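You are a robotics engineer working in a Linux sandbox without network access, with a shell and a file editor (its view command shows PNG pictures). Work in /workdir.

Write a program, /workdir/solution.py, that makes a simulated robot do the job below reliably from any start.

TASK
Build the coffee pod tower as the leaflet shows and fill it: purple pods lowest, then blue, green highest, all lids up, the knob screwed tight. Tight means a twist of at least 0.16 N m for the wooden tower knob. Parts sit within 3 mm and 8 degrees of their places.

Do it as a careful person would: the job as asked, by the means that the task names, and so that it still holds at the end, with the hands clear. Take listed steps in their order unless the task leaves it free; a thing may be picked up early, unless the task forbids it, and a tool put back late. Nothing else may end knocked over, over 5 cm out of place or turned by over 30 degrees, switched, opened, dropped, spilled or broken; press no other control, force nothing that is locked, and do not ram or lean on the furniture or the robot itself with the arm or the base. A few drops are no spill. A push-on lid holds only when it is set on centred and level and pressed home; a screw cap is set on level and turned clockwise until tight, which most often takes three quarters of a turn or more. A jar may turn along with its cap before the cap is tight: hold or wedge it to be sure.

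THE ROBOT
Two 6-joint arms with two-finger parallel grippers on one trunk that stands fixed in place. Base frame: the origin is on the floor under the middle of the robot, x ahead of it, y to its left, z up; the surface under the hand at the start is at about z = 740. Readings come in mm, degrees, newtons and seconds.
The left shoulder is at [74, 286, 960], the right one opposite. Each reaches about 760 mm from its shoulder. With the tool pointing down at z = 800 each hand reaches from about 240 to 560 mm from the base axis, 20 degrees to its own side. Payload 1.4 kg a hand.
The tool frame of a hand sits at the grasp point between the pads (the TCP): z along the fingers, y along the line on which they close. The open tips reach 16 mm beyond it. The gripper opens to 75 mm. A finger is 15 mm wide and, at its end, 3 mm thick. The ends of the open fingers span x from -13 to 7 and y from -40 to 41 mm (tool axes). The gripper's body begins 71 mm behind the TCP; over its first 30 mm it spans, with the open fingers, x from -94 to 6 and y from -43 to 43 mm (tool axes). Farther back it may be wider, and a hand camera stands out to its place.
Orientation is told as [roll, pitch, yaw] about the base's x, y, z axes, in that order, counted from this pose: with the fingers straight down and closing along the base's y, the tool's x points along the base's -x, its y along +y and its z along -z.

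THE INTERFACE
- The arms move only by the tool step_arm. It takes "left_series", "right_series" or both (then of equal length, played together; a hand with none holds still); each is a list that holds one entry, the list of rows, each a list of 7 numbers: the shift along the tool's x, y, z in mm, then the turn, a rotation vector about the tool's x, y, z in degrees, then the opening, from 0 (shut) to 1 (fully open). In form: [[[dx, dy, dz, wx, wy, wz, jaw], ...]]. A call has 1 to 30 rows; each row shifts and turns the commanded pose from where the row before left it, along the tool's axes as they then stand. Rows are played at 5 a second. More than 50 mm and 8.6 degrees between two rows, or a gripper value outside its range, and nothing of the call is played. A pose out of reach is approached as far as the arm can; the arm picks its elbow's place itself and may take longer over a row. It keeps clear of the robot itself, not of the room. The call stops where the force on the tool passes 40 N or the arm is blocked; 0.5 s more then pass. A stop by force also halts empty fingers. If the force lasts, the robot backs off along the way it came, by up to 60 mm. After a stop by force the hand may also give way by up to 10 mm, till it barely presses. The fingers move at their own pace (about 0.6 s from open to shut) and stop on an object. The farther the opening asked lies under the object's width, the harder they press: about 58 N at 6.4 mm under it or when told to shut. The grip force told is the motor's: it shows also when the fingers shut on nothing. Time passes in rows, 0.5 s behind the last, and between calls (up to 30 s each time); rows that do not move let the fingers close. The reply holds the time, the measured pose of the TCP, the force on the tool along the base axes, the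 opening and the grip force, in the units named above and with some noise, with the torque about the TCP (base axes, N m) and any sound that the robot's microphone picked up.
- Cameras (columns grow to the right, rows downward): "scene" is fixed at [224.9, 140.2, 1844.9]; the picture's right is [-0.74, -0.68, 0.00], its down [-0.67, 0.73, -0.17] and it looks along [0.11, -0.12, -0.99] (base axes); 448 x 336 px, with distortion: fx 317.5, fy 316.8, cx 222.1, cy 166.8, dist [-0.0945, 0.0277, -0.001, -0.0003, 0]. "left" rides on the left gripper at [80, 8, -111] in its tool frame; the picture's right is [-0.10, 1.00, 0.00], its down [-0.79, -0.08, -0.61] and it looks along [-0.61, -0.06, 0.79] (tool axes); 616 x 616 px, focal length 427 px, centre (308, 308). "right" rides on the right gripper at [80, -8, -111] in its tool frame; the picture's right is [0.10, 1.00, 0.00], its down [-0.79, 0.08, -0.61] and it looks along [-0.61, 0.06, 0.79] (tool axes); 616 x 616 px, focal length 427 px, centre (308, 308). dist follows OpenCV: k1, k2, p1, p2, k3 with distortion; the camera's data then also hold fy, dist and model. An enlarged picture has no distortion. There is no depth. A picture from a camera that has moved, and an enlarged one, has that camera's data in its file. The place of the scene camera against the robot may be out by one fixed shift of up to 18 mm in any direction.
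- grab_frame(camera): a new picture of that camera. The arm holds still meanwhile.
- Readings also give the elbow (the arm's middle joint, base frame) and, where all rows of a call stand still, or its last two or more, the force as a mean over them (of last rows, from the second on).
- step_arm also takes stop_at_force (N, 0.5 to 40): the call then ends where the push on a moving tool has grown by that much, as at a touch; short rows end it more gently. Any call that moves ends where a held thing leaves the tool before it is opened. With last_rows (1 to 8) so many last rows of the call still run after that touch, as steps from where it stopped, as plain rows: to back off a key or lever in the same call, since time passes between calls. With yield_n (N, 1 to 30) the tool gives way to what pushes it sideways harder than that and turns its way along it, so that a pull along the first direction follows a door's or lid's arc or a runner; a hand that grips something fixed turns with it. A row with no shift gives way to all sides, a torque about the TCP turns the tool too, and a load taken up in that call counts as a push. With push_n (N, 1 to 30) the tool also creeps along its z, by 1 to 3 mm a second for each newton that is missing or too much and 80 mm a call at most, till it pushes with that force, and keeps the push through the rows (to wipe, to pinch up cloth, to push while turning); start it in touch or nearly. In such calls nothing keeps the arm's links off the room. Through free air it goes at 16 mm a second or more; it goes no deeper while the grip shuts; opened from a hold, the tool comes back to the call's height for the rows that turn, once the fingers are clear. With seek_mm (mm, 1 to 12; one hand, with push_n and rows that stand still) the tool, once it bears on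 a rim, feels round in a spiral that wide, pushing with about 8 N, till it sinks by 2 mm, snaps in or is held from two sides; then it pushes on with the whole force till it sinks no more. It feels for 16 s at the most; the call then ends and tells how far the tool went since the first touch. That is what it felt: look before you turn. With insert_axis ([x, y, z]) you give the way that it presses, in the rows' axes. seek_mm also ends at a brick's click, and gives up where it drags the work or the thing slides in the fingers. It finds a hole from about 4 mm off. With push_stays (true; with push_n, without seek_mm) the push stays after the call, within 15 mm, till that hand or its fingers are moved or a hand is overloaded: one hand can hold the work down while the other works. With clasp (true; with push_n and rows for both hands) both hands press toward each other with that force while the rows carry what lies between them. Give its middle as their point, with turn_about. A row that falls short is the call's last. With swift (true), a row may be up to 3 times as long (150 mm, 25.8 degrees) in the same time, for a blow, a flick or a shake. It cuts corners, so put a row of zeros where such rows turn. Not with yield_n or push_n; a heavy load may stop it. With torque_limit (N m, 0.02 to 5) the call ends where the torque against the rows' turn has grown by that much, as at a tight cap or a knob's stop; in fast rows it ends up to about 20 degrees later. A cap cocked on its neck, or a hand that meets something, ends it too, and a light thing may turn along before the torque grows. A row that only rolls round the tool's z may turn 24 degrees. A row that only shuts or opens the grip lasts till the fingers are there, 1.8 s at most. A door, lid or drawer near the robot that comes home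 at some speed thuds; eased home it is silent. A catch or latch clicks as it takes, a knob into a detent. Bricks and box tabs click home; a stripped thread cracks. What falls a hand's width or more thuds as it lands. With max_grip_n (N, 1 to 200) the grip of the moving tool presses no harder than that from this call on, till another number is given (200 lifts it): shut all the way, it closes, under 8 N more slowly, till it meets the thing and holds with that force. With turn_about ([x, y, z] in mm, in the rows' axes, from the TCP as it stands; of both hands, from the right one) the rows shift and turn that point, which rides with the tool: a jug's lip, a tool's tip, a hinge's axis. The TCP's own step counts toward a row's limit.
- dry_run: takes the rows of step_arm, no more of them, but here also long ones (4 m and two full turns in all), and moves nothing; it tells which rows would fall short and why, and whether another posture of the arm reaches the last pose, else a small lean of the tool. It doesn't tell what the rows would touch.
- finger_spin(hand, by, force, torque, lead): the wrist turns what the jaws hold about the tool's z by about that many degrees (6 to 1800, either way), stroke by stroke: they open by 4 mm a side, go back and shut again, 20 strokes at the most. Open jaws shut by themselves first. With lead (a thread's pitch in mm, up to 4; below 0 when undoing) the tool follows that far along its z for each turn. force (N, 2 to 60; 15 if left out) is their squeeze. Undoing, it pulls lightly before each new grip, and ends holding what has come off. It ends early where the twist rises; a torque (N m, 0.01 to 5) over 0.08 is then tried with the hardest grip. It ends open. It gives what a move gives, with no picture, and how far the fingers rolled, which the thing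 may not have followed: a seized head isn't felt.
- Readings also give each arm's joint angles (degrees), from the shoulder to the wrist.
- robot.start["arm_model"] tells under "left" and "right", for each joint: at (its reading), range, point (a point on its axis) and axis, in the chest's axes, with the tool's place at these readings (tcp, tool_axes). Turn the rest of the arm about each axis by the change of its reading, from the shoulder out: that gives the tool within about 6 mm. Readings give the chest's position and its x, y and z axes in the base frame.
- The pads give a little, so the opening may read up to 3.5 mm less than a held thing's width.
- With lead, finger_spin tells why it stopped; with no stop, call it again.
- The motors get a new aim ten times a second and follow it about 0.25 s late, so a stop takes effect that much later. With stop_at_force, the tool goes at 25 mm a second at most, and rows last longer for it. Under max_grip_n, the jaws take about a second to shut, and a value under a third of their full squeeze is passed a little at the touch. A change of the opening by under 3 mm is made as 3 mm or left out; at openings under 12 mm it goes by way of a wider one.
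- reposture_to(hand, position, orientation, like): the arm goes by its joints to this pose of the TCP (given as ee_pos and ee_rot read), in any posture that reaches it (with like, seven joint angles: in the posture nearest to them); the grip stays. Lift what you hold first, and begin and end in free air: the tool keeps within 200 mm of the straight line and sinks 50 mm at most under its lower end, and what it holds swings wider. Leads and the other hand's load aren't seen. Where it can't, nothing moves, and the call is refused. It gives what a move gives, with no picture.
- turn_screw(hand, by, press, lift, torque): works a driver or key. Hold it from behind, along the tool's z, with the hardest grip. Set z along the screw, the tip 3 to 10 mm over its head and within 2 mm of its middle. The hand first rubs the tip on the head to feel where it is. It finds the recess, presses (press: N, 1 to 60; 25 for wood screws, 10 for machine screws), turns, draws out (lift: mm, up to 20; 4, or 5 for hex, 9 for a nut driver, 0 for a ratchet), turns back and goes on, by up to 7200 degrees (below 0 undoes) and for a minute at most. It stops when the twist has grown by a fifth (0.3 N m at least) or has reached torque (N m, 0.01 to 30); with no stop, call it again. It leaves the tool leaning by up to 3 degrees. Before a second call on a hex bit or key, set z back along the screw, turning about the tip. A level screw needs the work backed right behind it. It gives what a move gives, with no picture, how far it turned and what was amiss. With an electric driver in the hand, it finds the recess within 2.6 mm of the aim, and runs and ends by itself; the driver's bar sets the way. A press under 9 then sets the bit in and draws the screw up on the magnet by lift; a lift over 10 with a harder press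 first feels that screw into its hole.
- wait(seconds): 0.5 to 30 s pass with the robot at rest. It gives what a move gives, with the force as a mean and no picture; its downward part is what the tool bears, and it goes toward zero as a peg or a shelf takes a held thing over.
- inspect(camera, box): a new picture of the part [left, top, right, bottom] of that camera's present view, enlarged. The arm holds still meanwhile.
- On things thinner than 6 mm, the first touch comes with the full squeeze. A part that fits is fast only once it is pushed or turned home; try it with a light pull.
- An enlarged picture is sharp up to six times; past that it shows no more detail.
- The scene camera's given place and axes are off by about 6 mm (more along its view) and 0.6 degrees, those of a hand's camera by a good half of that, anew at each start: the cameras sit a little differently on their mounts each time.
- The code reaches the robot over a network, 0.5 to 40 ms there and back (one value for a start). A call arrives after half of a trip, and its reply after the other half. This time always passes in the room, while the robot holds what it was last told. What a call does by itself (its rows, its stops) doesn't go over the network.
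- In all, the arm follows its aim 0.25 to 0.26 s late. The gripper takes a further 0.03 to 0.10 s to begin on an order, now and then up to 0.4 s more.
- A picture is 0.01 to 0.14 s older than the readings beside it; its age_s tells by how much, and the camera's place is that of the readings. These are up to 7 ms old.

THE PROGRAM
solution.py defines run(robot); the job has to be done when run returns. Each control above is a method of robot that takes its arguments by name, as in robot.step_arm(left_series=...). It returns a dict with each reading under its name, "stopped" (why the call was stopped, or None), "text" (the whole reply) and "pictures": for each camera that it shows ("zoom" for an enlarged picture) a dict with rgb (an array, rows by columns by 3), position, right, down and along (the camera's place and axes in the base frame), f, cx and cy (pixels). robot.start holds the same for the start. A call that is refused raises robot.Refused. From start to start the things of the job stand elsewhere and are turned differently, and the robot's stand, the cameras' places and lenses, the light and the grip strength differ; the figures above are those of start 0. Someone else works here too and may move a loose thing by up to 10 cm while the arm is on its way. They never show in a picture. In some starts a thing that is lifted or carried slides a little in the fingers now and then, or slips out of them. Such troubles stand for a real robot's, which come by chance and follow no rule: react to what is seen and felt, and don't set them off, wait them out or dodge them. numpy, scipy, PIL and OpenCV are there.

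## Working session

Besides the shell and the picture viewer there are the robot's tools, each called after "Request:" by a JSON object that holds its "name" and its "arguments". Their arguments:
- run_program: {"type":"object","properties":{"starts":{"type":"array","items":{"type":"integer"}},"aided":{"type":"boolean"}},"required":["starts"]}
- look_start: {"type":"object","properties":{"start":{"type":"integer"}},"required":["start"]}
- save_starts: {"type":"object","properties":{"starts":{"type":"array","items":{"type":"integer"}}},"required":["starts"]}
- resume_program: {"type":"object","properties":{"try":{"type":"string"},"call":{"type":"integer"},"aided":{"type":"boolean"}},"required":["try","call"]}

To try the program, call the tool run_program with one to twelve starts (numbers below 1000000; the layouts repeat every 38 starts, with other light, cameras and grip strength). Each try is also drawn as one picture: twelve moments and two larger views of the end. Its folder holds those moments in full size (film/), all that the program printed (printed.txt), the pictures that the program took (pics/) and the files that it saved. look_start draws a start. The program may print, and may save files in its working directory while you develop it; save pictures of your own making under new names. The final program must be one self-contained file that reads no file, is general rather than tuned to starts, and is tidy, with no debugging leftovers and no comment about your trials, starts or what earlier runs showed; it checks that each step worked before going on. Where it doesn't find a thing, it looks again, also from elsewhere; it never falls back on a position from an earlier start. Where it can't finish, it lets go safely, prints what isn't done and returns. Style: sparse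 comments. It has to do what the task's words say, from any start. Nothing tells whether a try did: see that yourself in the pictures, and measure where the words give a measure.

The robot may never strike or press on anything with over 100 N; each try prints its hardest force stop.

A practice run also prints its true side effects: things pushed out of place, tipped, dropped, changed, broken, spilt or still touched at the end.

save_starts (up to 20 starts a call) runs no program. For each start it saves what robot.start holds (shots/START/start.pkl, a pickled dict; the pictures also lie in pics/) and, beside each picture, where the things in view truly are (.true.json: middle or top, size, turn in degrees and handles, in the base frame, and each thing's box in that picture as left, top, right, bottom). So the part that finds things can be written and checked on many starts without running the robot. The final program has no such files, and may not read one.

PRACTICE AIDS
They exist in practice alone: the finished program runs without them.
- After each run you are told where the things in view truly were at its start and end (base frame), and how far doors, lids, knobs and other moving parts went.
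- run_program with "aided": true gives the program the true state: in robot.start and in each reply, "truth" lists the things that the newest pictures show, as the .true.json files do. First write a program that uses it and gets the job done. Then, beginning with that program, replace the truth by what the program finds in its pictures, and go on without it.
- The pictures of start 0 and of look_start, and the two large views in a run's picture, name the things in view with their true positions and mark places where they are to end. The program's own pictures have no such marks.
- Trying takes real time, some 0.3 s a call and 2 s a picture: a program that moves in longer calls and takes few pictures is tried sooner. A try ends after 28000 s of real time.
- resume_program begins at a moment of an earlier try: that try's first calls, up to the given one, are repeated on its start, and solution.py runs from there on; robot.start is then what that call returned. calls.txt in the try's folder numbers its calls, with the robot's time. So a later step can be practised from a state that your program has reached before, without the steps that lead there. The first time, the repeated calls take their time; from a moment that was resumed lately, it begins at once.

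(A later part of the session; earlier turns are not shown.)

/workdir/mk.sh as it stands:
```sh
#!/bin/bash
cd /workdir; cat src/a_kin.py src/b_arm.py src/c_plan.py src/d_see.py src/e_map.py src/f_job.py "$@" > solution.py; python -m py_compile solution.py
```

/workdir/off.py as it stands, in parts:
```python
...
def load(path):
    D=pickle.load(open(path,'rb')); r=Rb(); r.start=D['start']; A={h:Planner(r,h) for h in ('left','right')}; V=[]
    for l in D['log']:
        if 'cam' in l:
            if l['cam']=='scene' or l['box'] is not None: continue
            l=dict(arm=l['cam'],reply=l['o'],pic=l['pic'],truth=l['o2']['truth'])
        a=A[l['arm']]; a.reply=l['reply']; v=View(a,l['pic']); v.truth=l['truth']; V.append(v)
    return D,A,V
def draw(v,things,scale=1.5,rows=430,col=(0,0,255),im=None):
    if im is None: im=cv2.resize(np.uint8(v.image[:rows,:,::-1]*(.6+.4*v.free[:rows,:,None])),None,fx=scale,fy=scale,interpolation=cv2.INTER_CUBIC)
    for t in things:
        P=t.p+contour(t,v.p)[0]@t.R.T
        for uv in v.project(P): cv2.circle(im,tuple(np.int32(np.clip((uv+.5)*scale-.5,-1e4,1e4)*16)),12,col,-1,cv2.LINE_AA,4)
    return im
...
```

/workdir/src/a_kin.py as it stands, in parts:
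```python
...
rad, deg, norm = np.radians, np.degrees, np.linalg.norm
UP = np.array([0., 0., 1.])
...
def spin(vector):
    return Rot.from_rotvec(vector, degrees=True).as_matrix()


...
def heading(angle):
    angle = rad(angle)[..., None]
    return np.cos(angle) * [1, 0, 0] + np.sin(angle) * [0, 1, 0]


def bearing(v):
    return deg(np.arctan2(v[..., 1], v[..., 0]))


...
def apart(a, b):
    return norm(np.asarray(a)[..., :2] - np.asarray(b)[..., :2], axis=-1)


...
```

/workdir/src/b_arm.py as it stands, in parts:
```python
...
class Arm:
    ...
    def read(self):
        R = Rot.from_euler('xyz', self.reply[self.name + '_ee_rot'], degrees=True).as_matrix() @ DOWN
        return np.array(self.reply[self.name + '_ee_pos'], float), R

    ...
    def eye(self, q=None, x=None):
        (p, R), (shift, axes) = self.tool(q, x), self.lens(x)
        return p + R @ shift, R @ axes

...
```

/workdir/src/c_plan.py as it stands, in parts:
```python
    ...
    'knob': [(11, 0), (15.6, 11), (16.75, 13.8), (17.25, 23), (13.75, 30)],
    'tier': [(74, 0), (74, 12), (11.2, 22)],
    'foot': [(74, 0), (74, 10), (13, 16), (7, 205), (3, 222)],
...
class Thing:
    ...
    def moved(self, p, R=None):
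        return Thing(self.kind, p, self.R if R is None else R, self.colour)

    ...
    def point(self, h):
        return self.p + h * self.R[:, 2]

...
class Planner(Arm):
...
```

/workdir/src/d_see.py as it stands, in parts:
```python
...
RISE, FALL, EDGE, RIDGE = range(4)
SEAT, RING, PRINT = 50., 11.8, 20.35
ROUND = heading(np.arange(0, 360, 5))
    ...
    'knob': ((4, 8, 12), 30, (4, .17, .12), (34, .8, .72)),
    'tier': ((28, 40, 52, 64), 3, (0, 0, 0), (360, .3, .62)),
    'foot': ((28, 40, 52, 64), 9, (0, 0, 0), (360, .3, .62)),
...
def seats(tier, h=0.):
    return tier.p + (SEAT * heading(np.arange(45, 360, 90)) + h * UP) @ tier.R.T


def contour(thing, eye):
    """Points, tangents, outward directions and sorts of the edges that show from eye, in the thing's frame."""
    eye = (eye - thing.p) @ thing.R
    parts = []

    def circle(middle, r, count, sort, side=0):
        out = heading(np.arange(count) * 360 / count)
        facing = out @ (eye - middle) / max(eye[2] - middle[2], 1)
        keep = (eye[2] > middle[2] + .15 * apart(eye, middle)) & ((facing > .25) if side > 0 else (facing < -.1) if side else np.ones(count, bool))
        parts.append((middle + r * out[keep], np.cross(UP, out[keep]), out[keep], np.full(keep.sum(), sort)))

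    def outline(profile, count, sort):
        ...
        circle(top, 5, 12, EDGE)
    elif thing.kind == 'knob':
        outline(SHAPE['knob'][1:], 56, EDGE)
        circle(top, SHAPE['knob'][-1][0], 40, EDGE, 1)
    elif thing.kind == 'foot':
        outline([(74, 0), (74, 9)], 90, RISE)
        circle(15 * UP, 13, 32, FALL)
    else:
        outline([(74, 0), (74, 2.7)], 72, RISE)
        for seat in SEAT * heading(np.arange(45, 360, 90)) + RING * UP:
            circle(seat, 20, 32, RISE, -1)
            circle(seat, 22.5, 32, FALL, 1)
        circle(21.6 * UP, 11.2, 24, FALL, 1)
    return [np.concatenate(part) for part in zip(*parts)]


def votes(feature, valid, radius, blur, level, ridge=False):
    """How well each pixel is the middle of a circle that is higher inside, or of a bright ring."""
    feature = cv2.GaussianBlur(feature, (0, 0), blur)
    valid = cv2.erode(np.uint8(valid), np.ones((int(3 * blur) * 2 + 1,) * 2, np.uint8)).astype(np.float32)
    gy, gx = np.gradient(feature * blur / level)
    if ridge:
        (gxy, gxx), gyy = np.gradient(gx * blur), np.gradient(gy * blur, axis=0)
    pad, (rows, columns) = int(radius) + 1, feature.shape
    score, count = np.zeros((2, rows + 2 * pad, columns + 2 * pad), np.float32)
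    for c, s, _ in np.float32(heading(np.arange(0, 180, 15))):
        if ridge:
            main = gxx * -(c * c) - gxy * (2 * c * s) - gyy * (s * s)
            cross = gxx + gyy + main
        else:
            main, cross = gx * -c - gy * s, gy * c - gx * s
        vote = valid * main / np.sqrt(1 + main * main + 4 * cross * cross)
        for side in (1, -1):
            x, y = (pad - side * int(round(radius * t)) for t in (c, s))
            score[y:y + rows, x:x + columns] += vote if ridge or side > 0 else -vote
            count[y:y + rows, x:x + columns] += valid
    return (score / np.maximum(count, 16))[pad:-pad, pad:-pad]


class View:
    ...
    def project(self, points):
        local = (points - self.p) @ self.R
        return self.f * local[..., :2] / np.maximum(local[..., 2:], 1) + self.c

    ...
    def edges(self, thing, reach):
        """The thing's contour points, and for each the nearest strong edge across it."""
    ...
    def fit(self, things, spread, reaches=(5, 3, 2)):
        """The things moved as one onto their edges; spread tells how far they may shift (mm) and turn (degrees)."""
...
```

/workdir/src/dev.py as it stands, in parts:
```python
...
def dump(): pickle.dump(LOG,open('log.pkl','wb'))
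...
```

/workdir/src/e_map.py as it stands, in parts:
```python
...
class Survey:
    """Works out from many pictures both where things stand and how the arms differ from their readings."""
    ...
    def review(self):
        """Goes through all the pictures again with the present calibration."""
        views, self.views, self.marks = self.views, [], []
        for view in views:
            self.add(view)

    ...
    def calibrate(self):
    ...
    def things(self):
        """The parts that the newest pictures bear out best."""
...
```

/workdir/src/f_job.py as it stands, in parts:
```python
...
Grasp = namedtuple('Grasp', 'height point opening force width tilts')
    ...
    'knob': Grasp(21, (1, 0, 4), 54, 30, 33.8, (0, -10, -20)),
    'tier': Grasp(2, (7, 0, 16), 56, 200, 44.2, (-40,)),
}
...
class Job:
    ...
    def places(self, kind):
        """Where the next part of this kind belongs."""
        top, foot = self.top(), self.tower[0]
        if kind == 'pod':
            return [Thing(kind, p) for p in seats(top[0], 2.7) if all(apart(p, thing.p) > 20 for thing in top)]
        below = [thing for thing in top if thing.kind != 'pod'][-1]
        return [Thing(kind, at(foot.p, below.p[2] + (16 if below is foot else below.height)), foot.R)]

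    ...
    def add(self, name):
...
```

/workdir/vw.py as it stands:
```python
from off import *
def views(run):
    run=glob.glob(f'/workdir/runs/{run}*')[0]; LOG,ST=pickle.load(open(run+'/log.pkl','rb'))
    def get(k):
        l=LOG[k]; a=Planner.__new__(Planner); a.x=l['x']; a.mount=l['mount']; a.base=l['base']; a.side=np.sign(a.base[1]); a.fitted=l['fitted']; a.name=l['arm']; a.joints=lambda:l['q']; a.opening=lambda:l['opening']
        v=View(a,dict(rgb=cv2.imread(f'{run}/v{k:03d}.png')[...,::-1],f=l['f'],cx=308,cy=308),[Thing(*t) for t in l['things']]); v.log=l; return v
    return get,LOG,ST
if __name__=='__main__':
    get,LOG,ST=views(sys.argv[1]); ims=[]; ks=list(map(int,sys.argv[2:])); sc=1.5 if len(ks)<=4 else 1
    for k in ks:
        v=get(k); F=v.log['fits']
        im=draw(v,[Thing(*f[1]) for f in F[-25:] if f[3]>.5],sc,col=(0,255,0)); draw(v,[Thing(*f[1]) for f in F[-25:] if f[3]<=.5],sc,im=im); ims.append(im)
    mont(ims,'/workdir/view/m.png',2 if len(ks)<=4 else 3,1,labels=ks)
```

View /workdir/view/m.png

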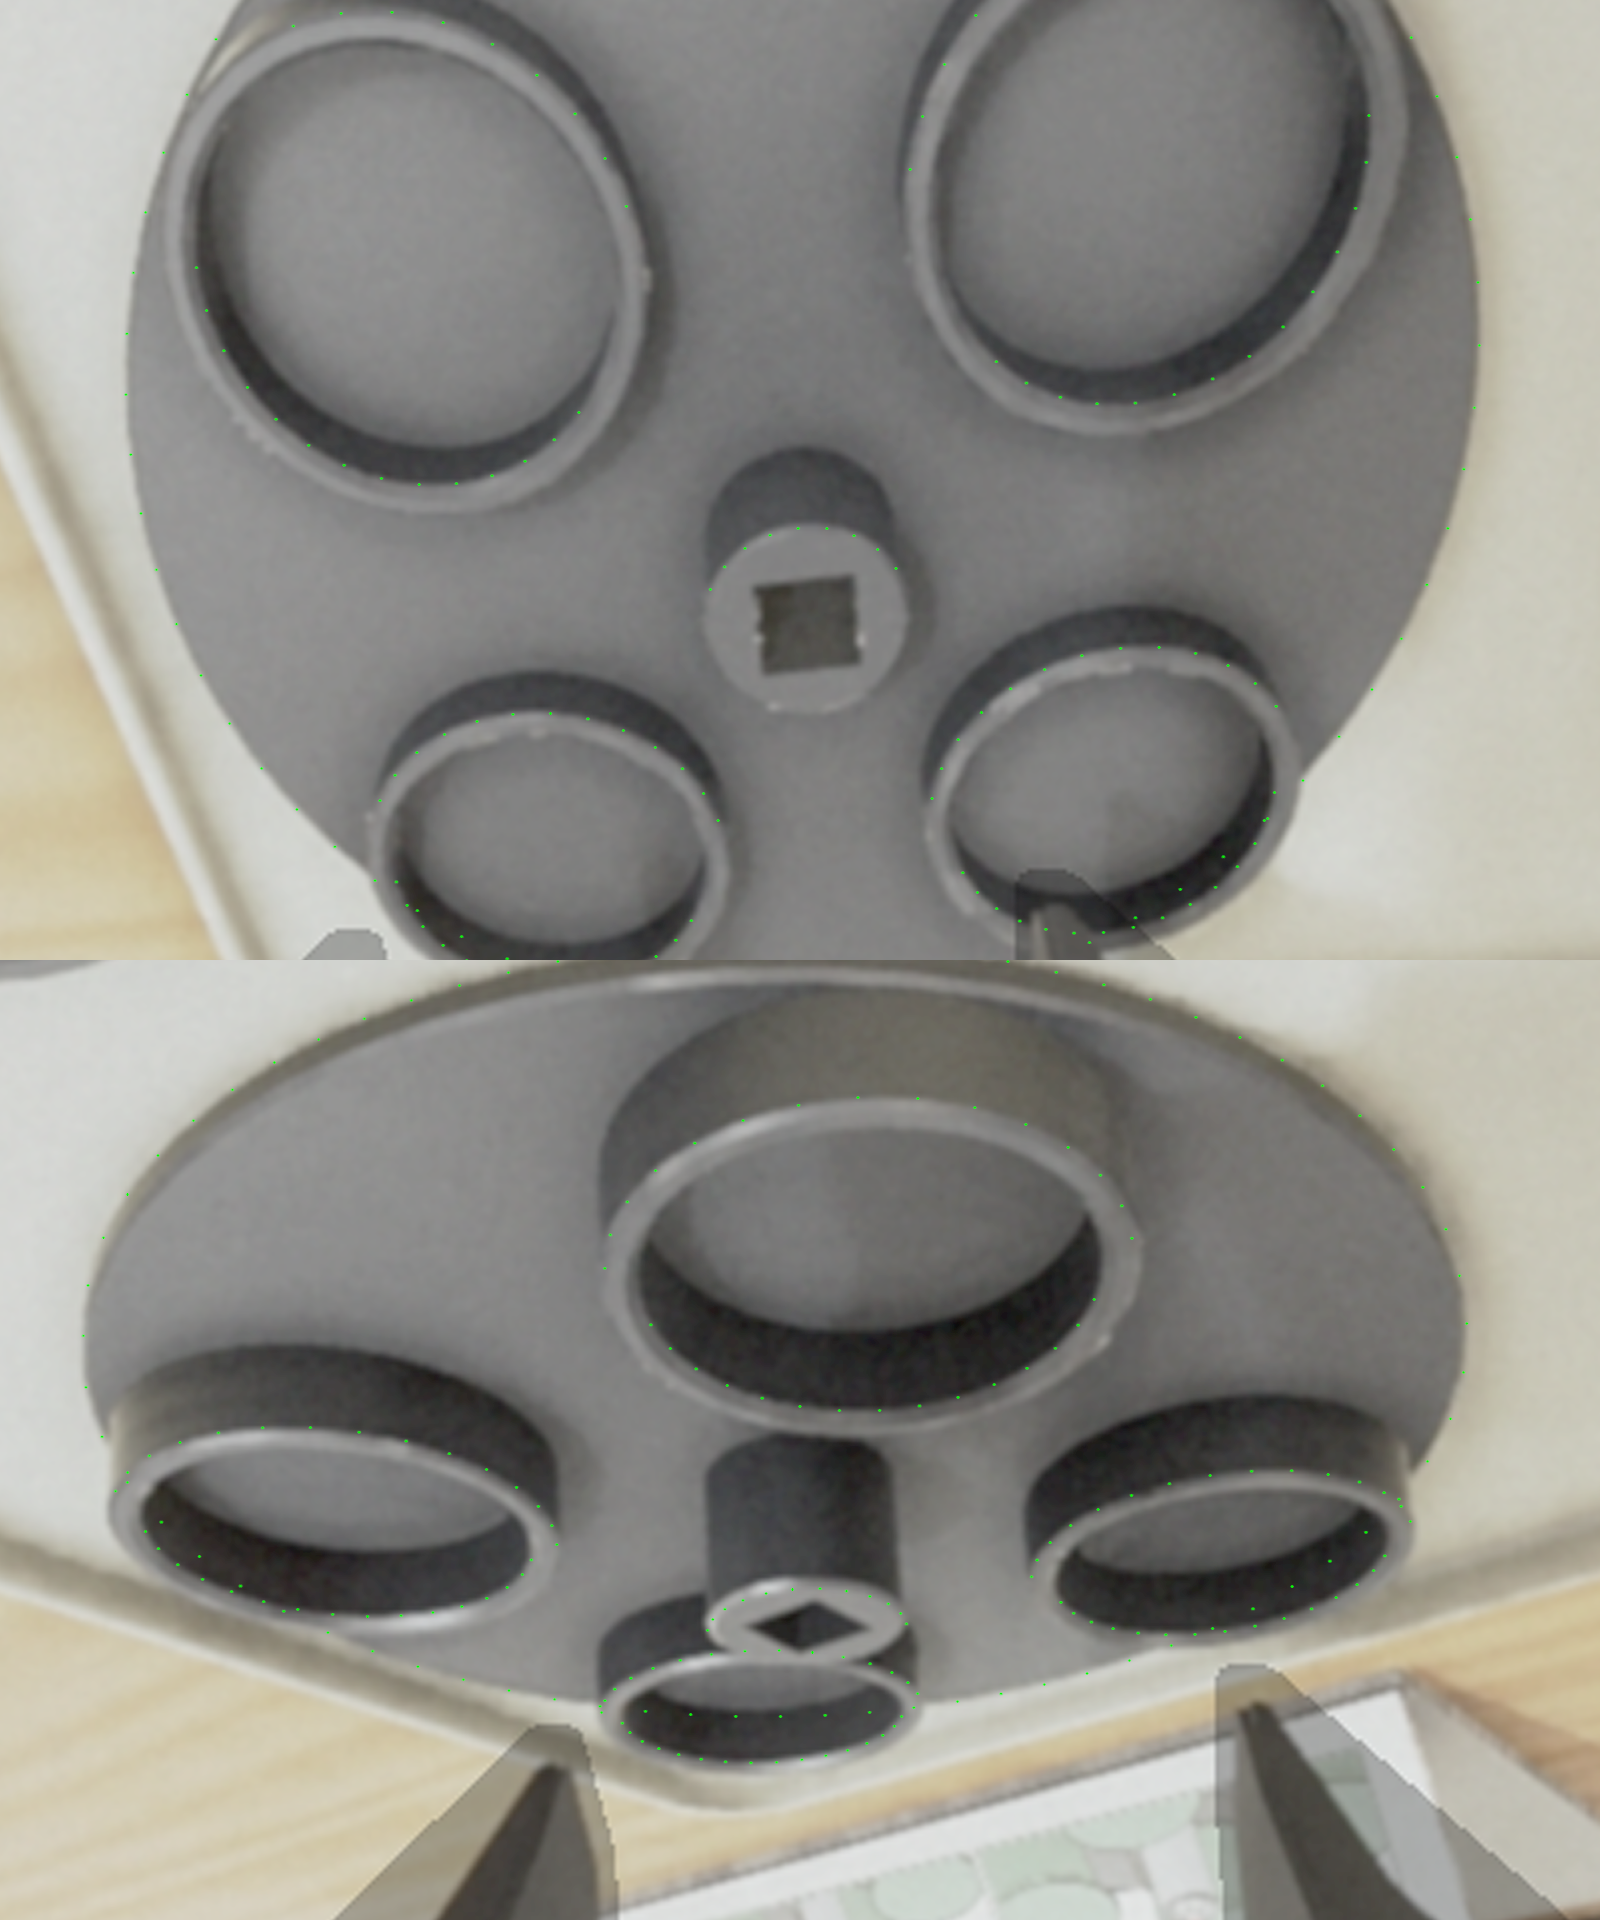

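```bash
cd /workdir && cat > t3.py <<'EOF'
from vw import *
get,LOG,ST=views('021'); ims=[]
v=get(53); held=v.things[-1]; print(v.f, v.p, held.p)
def uv(x,y): return np.array([(x+300+.5)/4-.5,(y+720+.5)/4-.5])
# hand-picked points: (circle centre, radius, height, pixel list)
S=seats(Thing('tier',[0,0,0]))
W=seats(held,RING); print(v.project(W)*4-[300,720])
order=np.argsort(norm(W-v.p,axis=1)); near=S[order[0]]
left=S[min(order[1:3],key=lambda i:v.project(W[i])[0])]; right=S[max(order[1:3],key=lambda i:v.project(W[i])[0])]
O=np.zeros(3)
data=[(O,74,0,[(900,71),(700,78),(1100,82),(480,106),(1300,125),(270,168),(1420,172),(130,238)]),
      (O,74,2.7,[(48,360),(1505,288),(1470,330),(75,408)]),
      (near,22.5,11.8,[(950,260),(800,272),(1080,272),(612,368),(1178,322),(850,432)]),
      (near,20,11.8,[(850,413),(648,358),(1137,322),(1000,398)]),
      (left,22.5,11.8,[(300,447),(77,505),(330,553),(160,460)]),
      (right,22.5,11.8,[(1045,500),(1448,452),(1130,522),(1340,433)]),
      (O,11.2,22,[(710,573),(922,567),(820,543),(820,597)])]
def placed(x): return held.moved(held.p+x[:3],spin(x[3:6])@held.R)
def res(x,free=True):
    t=placed(x); r=[]
    for c,rr,h,pts in data:
        hh=h+(x[6] if h==11.8 else 0)
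        P=v.project(t.p+(c+rr*heading(np.arange(0,360,.25))+hh*UP)@t.R.T)
        r+=[norm(P-uv(*p),axis=1).min() for p in pts]
    return np.r_[r,x[:6]/30,x[6]/(10 if free else .001)]
for free in (False,True):
    s=least_squares(res,np.zeros(7)+.01,args=(free,),diff_step=None,x_scale=1,jac='3-point' if 0 else lambda x,f:np.array([(res(x+d,f)-res(x-d,f))/.1 for d in .05*np.eye(7)]).T)
    t=placed(s.x); print(s.x,s.fun,t.p-[355.27,95.5,0],deg(t.R[:2,2]),bearing(t.R[:,0])%90)
    im=draw(v,[t],4,col=(0,255,0)); im=np.uint8(255*(im/255.)**.6); ims.append(im[720:1400,300:1900])
cv2.imwrite('view/m.png',np.vstack(ims))
EOF
python t3.py
```

```text
426.8 [ 299.91  269.27 1037.54] [354.52  96.37 984.12]
[[1250.17  483.89]
 [ 892.05  353.51]
 [ 334.16  506.28]
 [ 771.73  577.65]]
[-0.94 -0.78 -1.14  0.33  0.65 -1.39  0.  ] [ 2.19  2.28  1.94  2.32  0.12  0.2   0.53  1.39  0.19  0.18  4.58  2.23  2.64  2.33  2.84  1.16  1.3   2.65  0.34  0.57  1.2   0.08  0.18  1.64  2.26  0.29  0.15  2.69  1.39  2.07  1.97  1.52  4.44  0.41 -0.03 -0.03
 -0.04  0.01  0.02 -0.05  0.05] [ -1.69   0.08 982.98] [ 0.95 -0.32] 53.50395648416197
[-0.73 -1.3  -1.99  0.4   0.71 -1.28  1.2 ] [ 0.55  0.81  0.42  0.88  1.47  1.21  1.56  2.21  0.71  0.88  3.1   0.59  0.39  0.1   0.7   0.68  1.54  1.27  1.76  0.39  0.59  1.44  1.44  1.92  1.21  1.4   0.32  2.73  0.65  0.99  0.67  1.29  2.69  2.06 -0.02 -0.04
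 -0.07  0.01  0.02 -0.04  0.12] [ -1.48  -0.44 982.13] [ 1.   -0.39] 53.61965674160048
```

View /workdir/view/m.png

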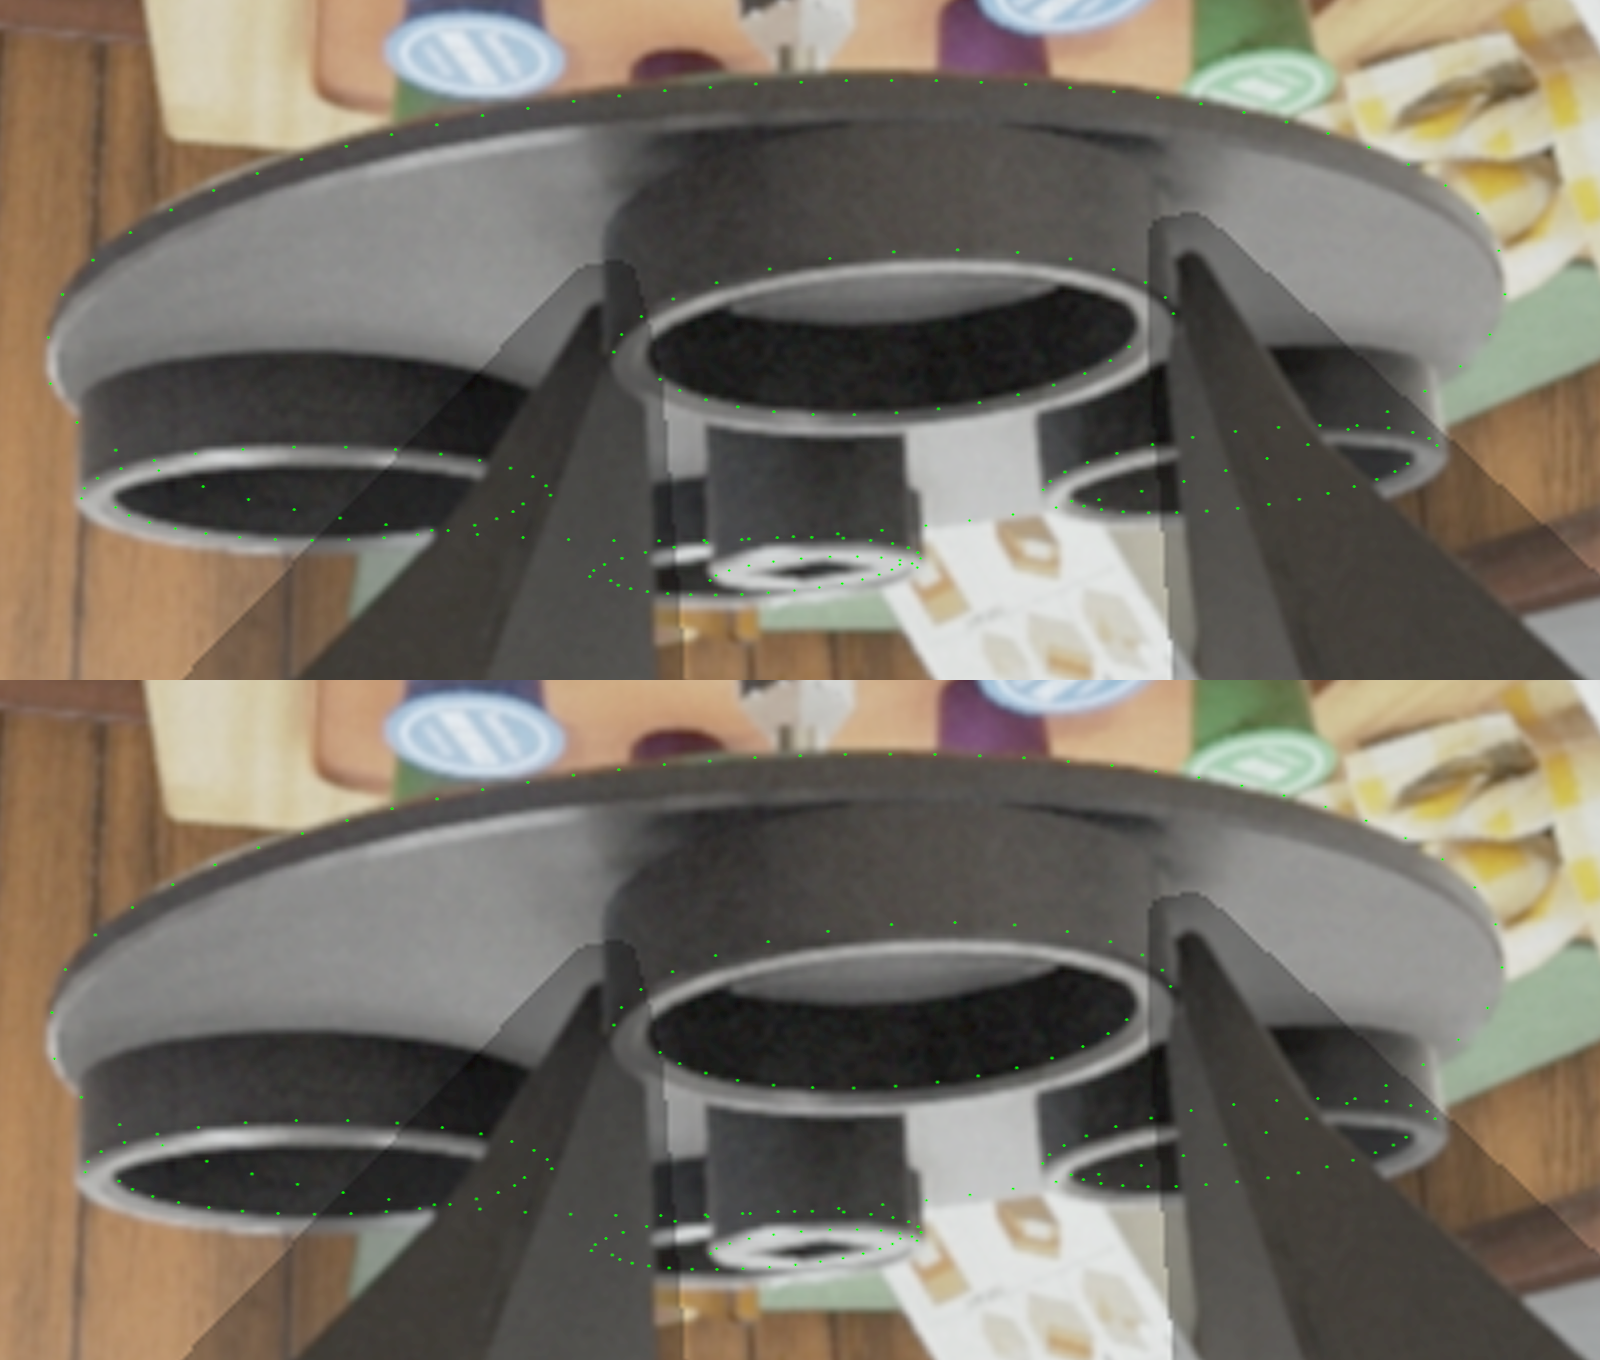

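```bash
cd /workdir && cat > t5.py <<'EOF'
from vw import *
import itertools
get,LOG,ST=views('021')
src=open('src/d_see.py').read(); src=src[src.index('def contour'):src.index('def votes')]
cases=[]
for k in (48,51,52,49,53,63,73,83,59,60,61,62,69,70,71,72,24,25,28,29,30,31,32):
    v=get(k); F=[f for f in v.log['fits'] if f[0][0]=='tier' and f[2]>.6 and (f[3]>.6 or v.log['held'] and f[0][1][2]>900)]
    if F:
        f=max(F,key=lambda f:f[2]*f[3]); t=Thing(*f[1]); e=deg(np.arctan2(v.p[2]-t.p[2],apart(v.p,t.p))); cases.append((k,v,t,e)); print(k,round(e),round(norm(v.p-t.p)),round(f[3],2))
def score(ring,top,c,hub,ri=20,ro=22.5,sort='RISE'):
    s=src.replace("outline([(74, 0), (74, 2.7)], 72, RISE)",f"outline([(74-{c}, 0), (74,{c}), (74, {top-c}), (74-{c},{top})], 72, {sort})").replace("RING * UP",f"{ring} * UP").replace("21.6 * UP",f"{hub} * UP").replace("seat, 20,",f"seat, {ri},").replace("seat, 22.5,",f"seat, {ro},")
    exec(s,globals()); out=[]
    for k,v,t,e in cases:
        f,=v.fit([t],(3,3,3,2,2,2),(7,5,3,2,2)); _,_,_,shown,good,off,so=v.edges(f,3)
        out.append((good*np.exp(-(off/.7)**2)).sum()/shown.sum())
    out=np.array(out); E=np.array([c[3] for c in cases]); return [round(out[m].mean(),3) for m in (E>45,(E>22)&(E<=45),E<=22)]
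print(score(11.8,2.7,0,21.6))
for ring,top,c,hub in itertools.product((12,12.5,13),(3,4),(0,.6),(22,)): print(ring,top,c,hub,score(ring,top,c,hub))
EOF
OMP_NUM_THREADS=1 python t5.py
```

```text
48 62 209 0.88
51 62 210 0.88
52 30 207 0.69
49 17 355 0.74
53 17 188 0.33
63 16 191 0.52
73 17 191 0.41
83 17 187 0.44
59 49 431 0.91
61 62 208 0.91
62 30 207 0.64
69 39 390 0.86
71 61 209 0.9
72 29 206 0.69
24 15 587 0.78
29 72 215 0.9
31 20 357 0.72
[np.float64(0.753), np.float64(0.625), np.float64(0.472)]
12 3 0 22 [np.float64(0.753), np.float64(0.625), np.float64(0.472)]
12 3 0.6 22 [np.float64(0.753), np.float64(0.625), np.float64(0.472)]
12 4 0 22 [np.float64(0.753), np.float64(0.625), np.float64(0.472)]
12 4 0.6 22 [np.float64(0.753), np.float64(0.625), np.float64(0.472)]
12.5 3 0 22 [np.float64(0.753), np.float64(0.625), np.float64(0.472)]
12.5 3 0.6 22 [np.float64(0.753), np.float64(0.625), np.float64(0.472)]
12.5 4 0 22 [np.float64(0.753), np.float64(0.625), np.float64(0.472)]
12.5 4 0.6 22 [np.float64(0.753), np.float64(0.625), np.float64(0.472)]
13 3 0 22 [np.float64(0.753), np.float64(0.625), np.float64(0.472)]
13 3 0.6 22 [np.float64(0.753), np.float64(0.625), np.float64(0.472)]
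13 4 0 22 [np.float64(0.753), np.float64(0.625), np.float64(0.472)]
13 4 0.6 22 [np.float64(0.753), np.float64(0.625), np.float64(0.472)]
```

```bash
cd /workdir && sed -i 's/exec(s,globals())/exec(s,sys.modules["off"].__dict__)/; s/; print(k,round(e).*$//' t5.py && OMP_NUM_THREADS=1 python t5.py | sed 's/np.float64//g'
```

```text
[(0.751), (0.625), (0.472)]
12 3 0 22 [(0.737), (0.625), (0.485)]
12 3 0.6 22 [(0.754), (0.586), (0.482)]
12 4 0 22 [(0.64), (0.581), (0.451)]
12 4 0.6 22 [(0.696), (0.536), (0.453)]
12.5 3 0 22 [(0.759), (0.623), (0.482)]
12.5 3 0.6 22 [(0.726), (0.617), (0.479)]
12.5 4 0 22 [(0.687), (0.581), (0.47)]
12.5 4 0.6 22 [(0.761), (0.615), (0.467)]
13 3 0 22 [(0.722), (0.546), (0.48)]
13 3 0.6 22 [(0.658), (0.573), (0.473)]
13 4 0 22 [(0.733), (0.594), (0.485)]
13 4 0.6 22 [(0.76), (0.643), (0.494)]
```

```bash
cd /workdir && cat > t6.py <<'EOF'
exec(open('t5.py').read().split("print(score(11.8")[0])
for a in [(13,4,.6,22),(13,4,.6,21.6),(12.7,3.7,.5,21.7),(13,4,.6,22,20,22.3),(13,4,.6,22,20.2,22.5),(13,4,.6,22,20,22.5,'EDGE'),(13,4,.4,22),(13,4,.8,22),(13.3,4,.6,22),(13.3,4.3,.8,22)]: print(a,score(*a))
score(13,4,.6,22); ims=[]
for k,v,t,e in cases:
    if k in (53,52,63):
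        f,=v.fit([t],(3,3,3,2,2,2),(7,5,3,2,2)); print(k,f.p-[355.27,95.5,0],deg(f.R[:2,2]),bearing(f.R[:,0])%90)
        im=draw(v,[f],4,col=(0,255,0)); im=np.uint8(255*(im/255.)**.55); u=np.int32(v.project(f.point(8))*4)
        if k!=63: ims.append(cv2.copyMakeBorder(im,800,800,800,800,0)[u[1]+800-600:u[1]+800+250,u[0]+800-800:u[0]+800+800])
cv2.imwrite('view/m.png',np.vstack(ims))
EOF
OMP_NUM_THREADS=1 python t6.py | sed 's/np.float64//g'
```

```text
(13, 4, 0.6, 22) [(0.76), (0.643), (0.494)]
(13, 4, 0.6, 21.6) [(0.748), (0.653), (0.512)]
(12.7, 3.7, 0.5, 21.7) [(0.767), (0.656), (0.496)]
(13, 4, 0.6, 22, 20, 22.3) [(0.712), (0.653), (0.497)]
(13, 4, 0.6, 22, 20.2, 22.5) [(0.724), (0.613), (0.497)]
(13, 4, 0.6, 22, 20, 22.5, 'EDGE') [(0.764), (0.637), (0.501)]
(13, 4, 0.4, 22) [(0.761), (0.632), (0.49)]
(13, 4, 0.8, 22) [(0.753), (0.652), (0.494)]
(13.3, 4, 0.6, 22) [(0.726), (0.619), (0.506)]
(13.3, 4.3, 0.8, 22) [(0.739), (0.647), (0.505)]
52 [175.72 184.6  742.42] [0.24 0.31] 88.05937354751845
53 [ -1.02  -0.37 982.08] [ 0.56 -0.17] 52.768268420323935
63 [  1.23  -0.48 982.82] [0.33 0.14] 53.03478377526572
```

View /workdir/view/m.png

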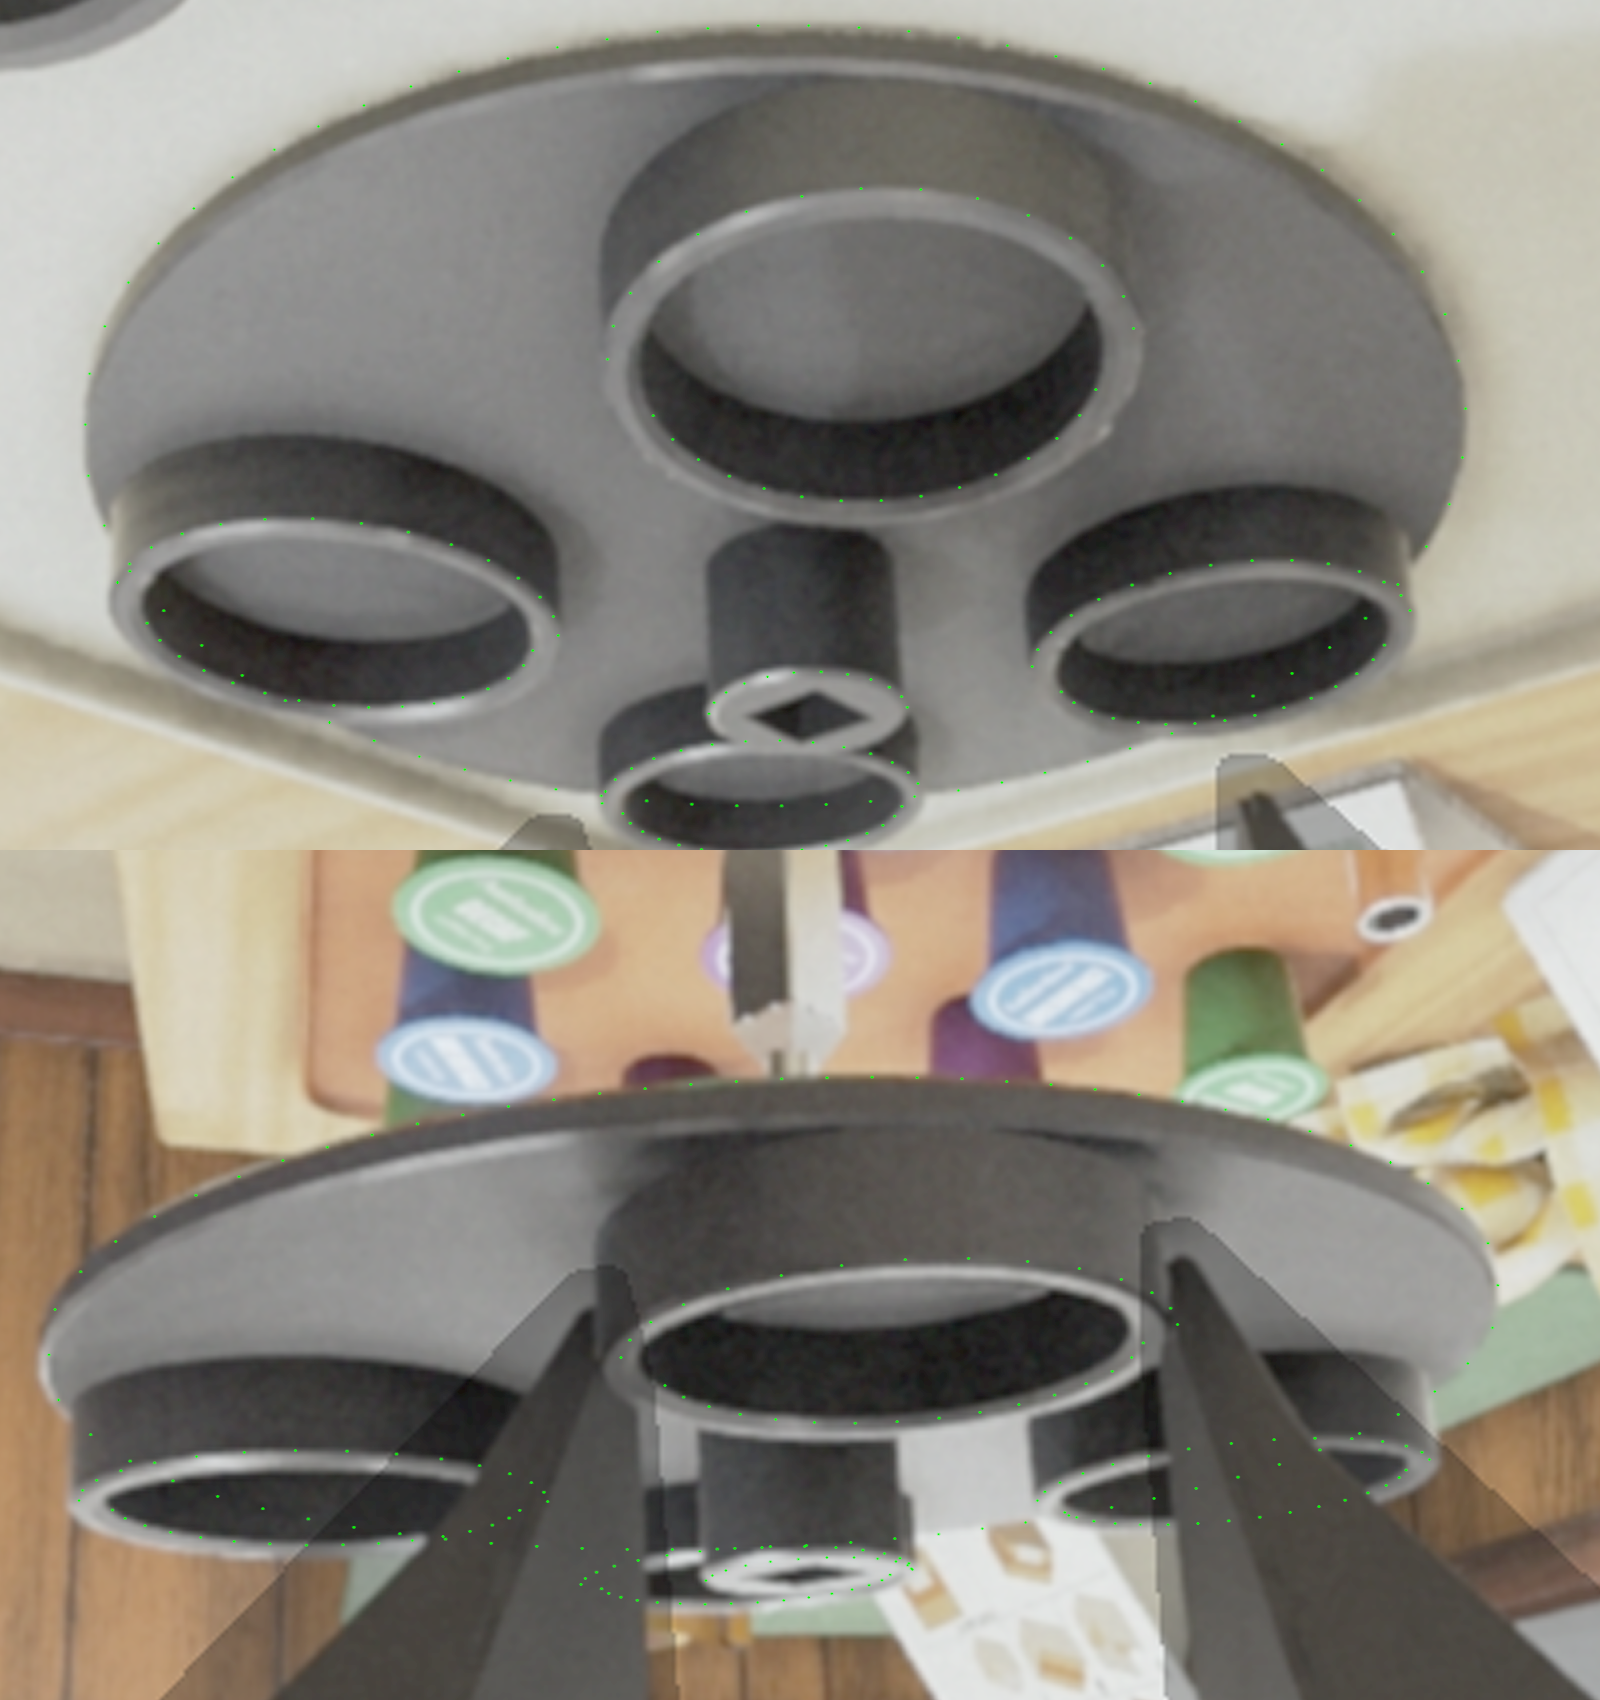

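```bash
cd /workdir && python - <<'EOF'
import re
s=open('src/d_see.py').read()
s=s.replace("SEAT, RING, PRINT = 50., 11.8, 20.35","SEAT, DISC, RING, PRINT = 50., 4., 12.8, 20.35")
s=s.replace("outline([(74, 0), (74, 2.7)], 72, RISE)","outline([(73.4, 0), (74, .6), (74, DISC - .7), (73.4, DISC - .1)], 72, RISE)")
s=s.replace("circle(21.6 * UP, 11.2","circle(21.7 * UP, 11.2")
s=s.replace("'tier': ((28, 40, 52, 64), 3,","'tier': ((28, 40, 52, 64), DISC,")
open('src/d_see.py','w').write(s)
s=open('src/c_plan.py').read()
s=s.replace("'tier': [(74, 0), (74, 12), (11.2, 22)]","'tier': [(74, 0), (74, 13), (11.2, 22)]")
open('src/c_plan.py','w').write(s)
s=open('src/f_job.py').read()
s=s.replace("seats(top[0], 2.7)","seats(top[0], DISC)").replace("'tier': Grasp(2, (7, 0, 16)","'tier': Grasp(3, (7, 0, 16)")
open('src/f_job.py','w').write(s)
EOF
cat > recal.py <<'EOF'
from vw import *
def rebuild(run):
    run=glob.glob(f'/workdir/runs/{run}*')[0]; LOG,ST=pickle.load(open(run+'/log.pkl','rb')); A={}
    for l in LOG:
        if l['arm'] not in A:
            a=A[l['arm']]=Planner.__new__(Planner); a.x=Arm.PRIOR.copy(); a.mount=l['mount']; a.base=l['base']; a.side=np.sign(a.base[1]); a.fitted=False; a.name=l['arm']
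    def get(k,things=None):
        l=LOG[k]; a=A[l['arm']]; a.joints=lambda:l['q']; a.opening=lambda:l['opening']
        v=View(a,dict(rgb=cv2.imread(f'{run}/v{k:03d}.png')[...,::-1],f=l['f'],cx=308,cy=308),[Thing(*t) for t in l['things']] if things is None else things); v.log=l; return v
    S=Survey([A['left'],A['right']])
    for k in range(20): S.add(get(k))
    S.calibrate(); S.review(); S.calibrate(); things=S.things()
    for k in range(20,36): S.add(get(k,things))
    S.calibrate()
    return get,LOG,ST,A,S
if __name__=='__main__':
    get,LOG,ST,A,S=rebuild(sys.argv[1])
    for h in A: print(h,A[h].x,'\n  was',[l['x'] for l in LOG if l['arm']==h][-1])
    pickle.dump(({h:A[h].x for h in A},[(v.arm.name,v.q) for v in S.views],S.marks,[(t.kind,t.p,t.R,t.colour) for t in S.things()]),open('view/cal.pkl','wb'))
    truth={(t['name'],tuple(t['centre'])) for l in LOG[:36] for t in l['truth']}
    for t in S.things():
        c=min(truth,key=lambda c:apart(c[1],t.p)); print(t,t.p,np.subtract(c[1],t.point(t.height/2)))
EOF
time OMP_NUM_THREADS=1 python recal.py 021
```

```text
left [-0.64  0.45  0.52  3.05  3.18 -2.84  2.88  0.12 -5.73 -0.1  -1.41 -0.02 -2.3   3.07 -0.14 -0.05 -0.03 -0.1   0.19 -0.23  0.88  1.73] 
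  was [-0.68  0.42  0.47  3.09  3.19 -2.79  2.87  0.11 -6.95 -0.25 -1.57 -0.02 -2.42  3.16  0.91 -0.02 -0.05 -0.1   0.2  -0.22  0.98  1.71]
right [-0.05 -1.2   0.62  2.    2.79  2.4   4.12 -0.12 -3.63 -0.17 -0.16 -0.01 -2.96  0.57 -0.16 -0.06  0.24 -0.03  0.23 -0.23  0.85  1.62] 
  was [-0.05 -1.17  0.63  1.99  2.77  2.4   4.13 -0.11 -3.73 -0.24 -0.25 -0.01 -3.07  0.52 -0.04 -0.07  0.26 -0.03  0.24 -0.23  0.88  1.65]
tier [533.3  280.64 743.29] [ 8.7  -7.64  0.71]
foot [520.23  91.31 739.89] [ 6.75 -6.32  0.11]
purple pod [ 432.48 -291.39  744.81] [ 3.55 -4.54 -1.31]
knob [311.83 452.29 743.01] [  58.17 -171.99   -3.  ]
washer [423.98 434.7  743.  ] [125.02  10.29   8.  ]
blue pod [431.04 -53.56 743.09] [ 5.13 -5.41  0.41]
tier [539.41 452.45 742.78] [ 9.6  -7.45  1.22]
blue pod [ 578.61 -357.34  742.8 ] [ 4.52 -4.58 -3.3 ]
green pod [348.71  81.07 741.07] [ 8.97 -4.28 -1.57]
sleeve [ 468.51 -357.48  742.96] [ 5.46 -5.52 -2.96]
blue pod [ 511.54 -132.    743.29] [ 3.6  -6.27  0.21]
purple pod [ 526.7  -222.38  743.19] [ 3.17 -7.34  0.31]
green pod [ 599.45 -176.7   743.24] [ 3.73 -6.29  0.26]
tier [360.58 286.11 744.91] [ 9.42 -6.11 -0.91]
sleeve [588.35 -80.06 743.  ] [ 4.66 -6.93  1.  ]
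sleeve [ 349.3  -366.48  742.96] [ 7.72 70.56  3.04]
blue pod [ 351.95 -211.6   743.39] [ 5.09 -5.25  0.11]
purple pod [349.55 -52.79 743.72] [ 7.45 -6.07 -0.22]
green pod [ 350.77 -132.73  744.42] [ 6.37 -5.17 -0.92]
purple pod [ 432.47 -132.1   743.8 ] [ 3.89 -5.87 -0.3 ]
real	0m40.284s
user	0m39.025s
sys	0m1.921s
```

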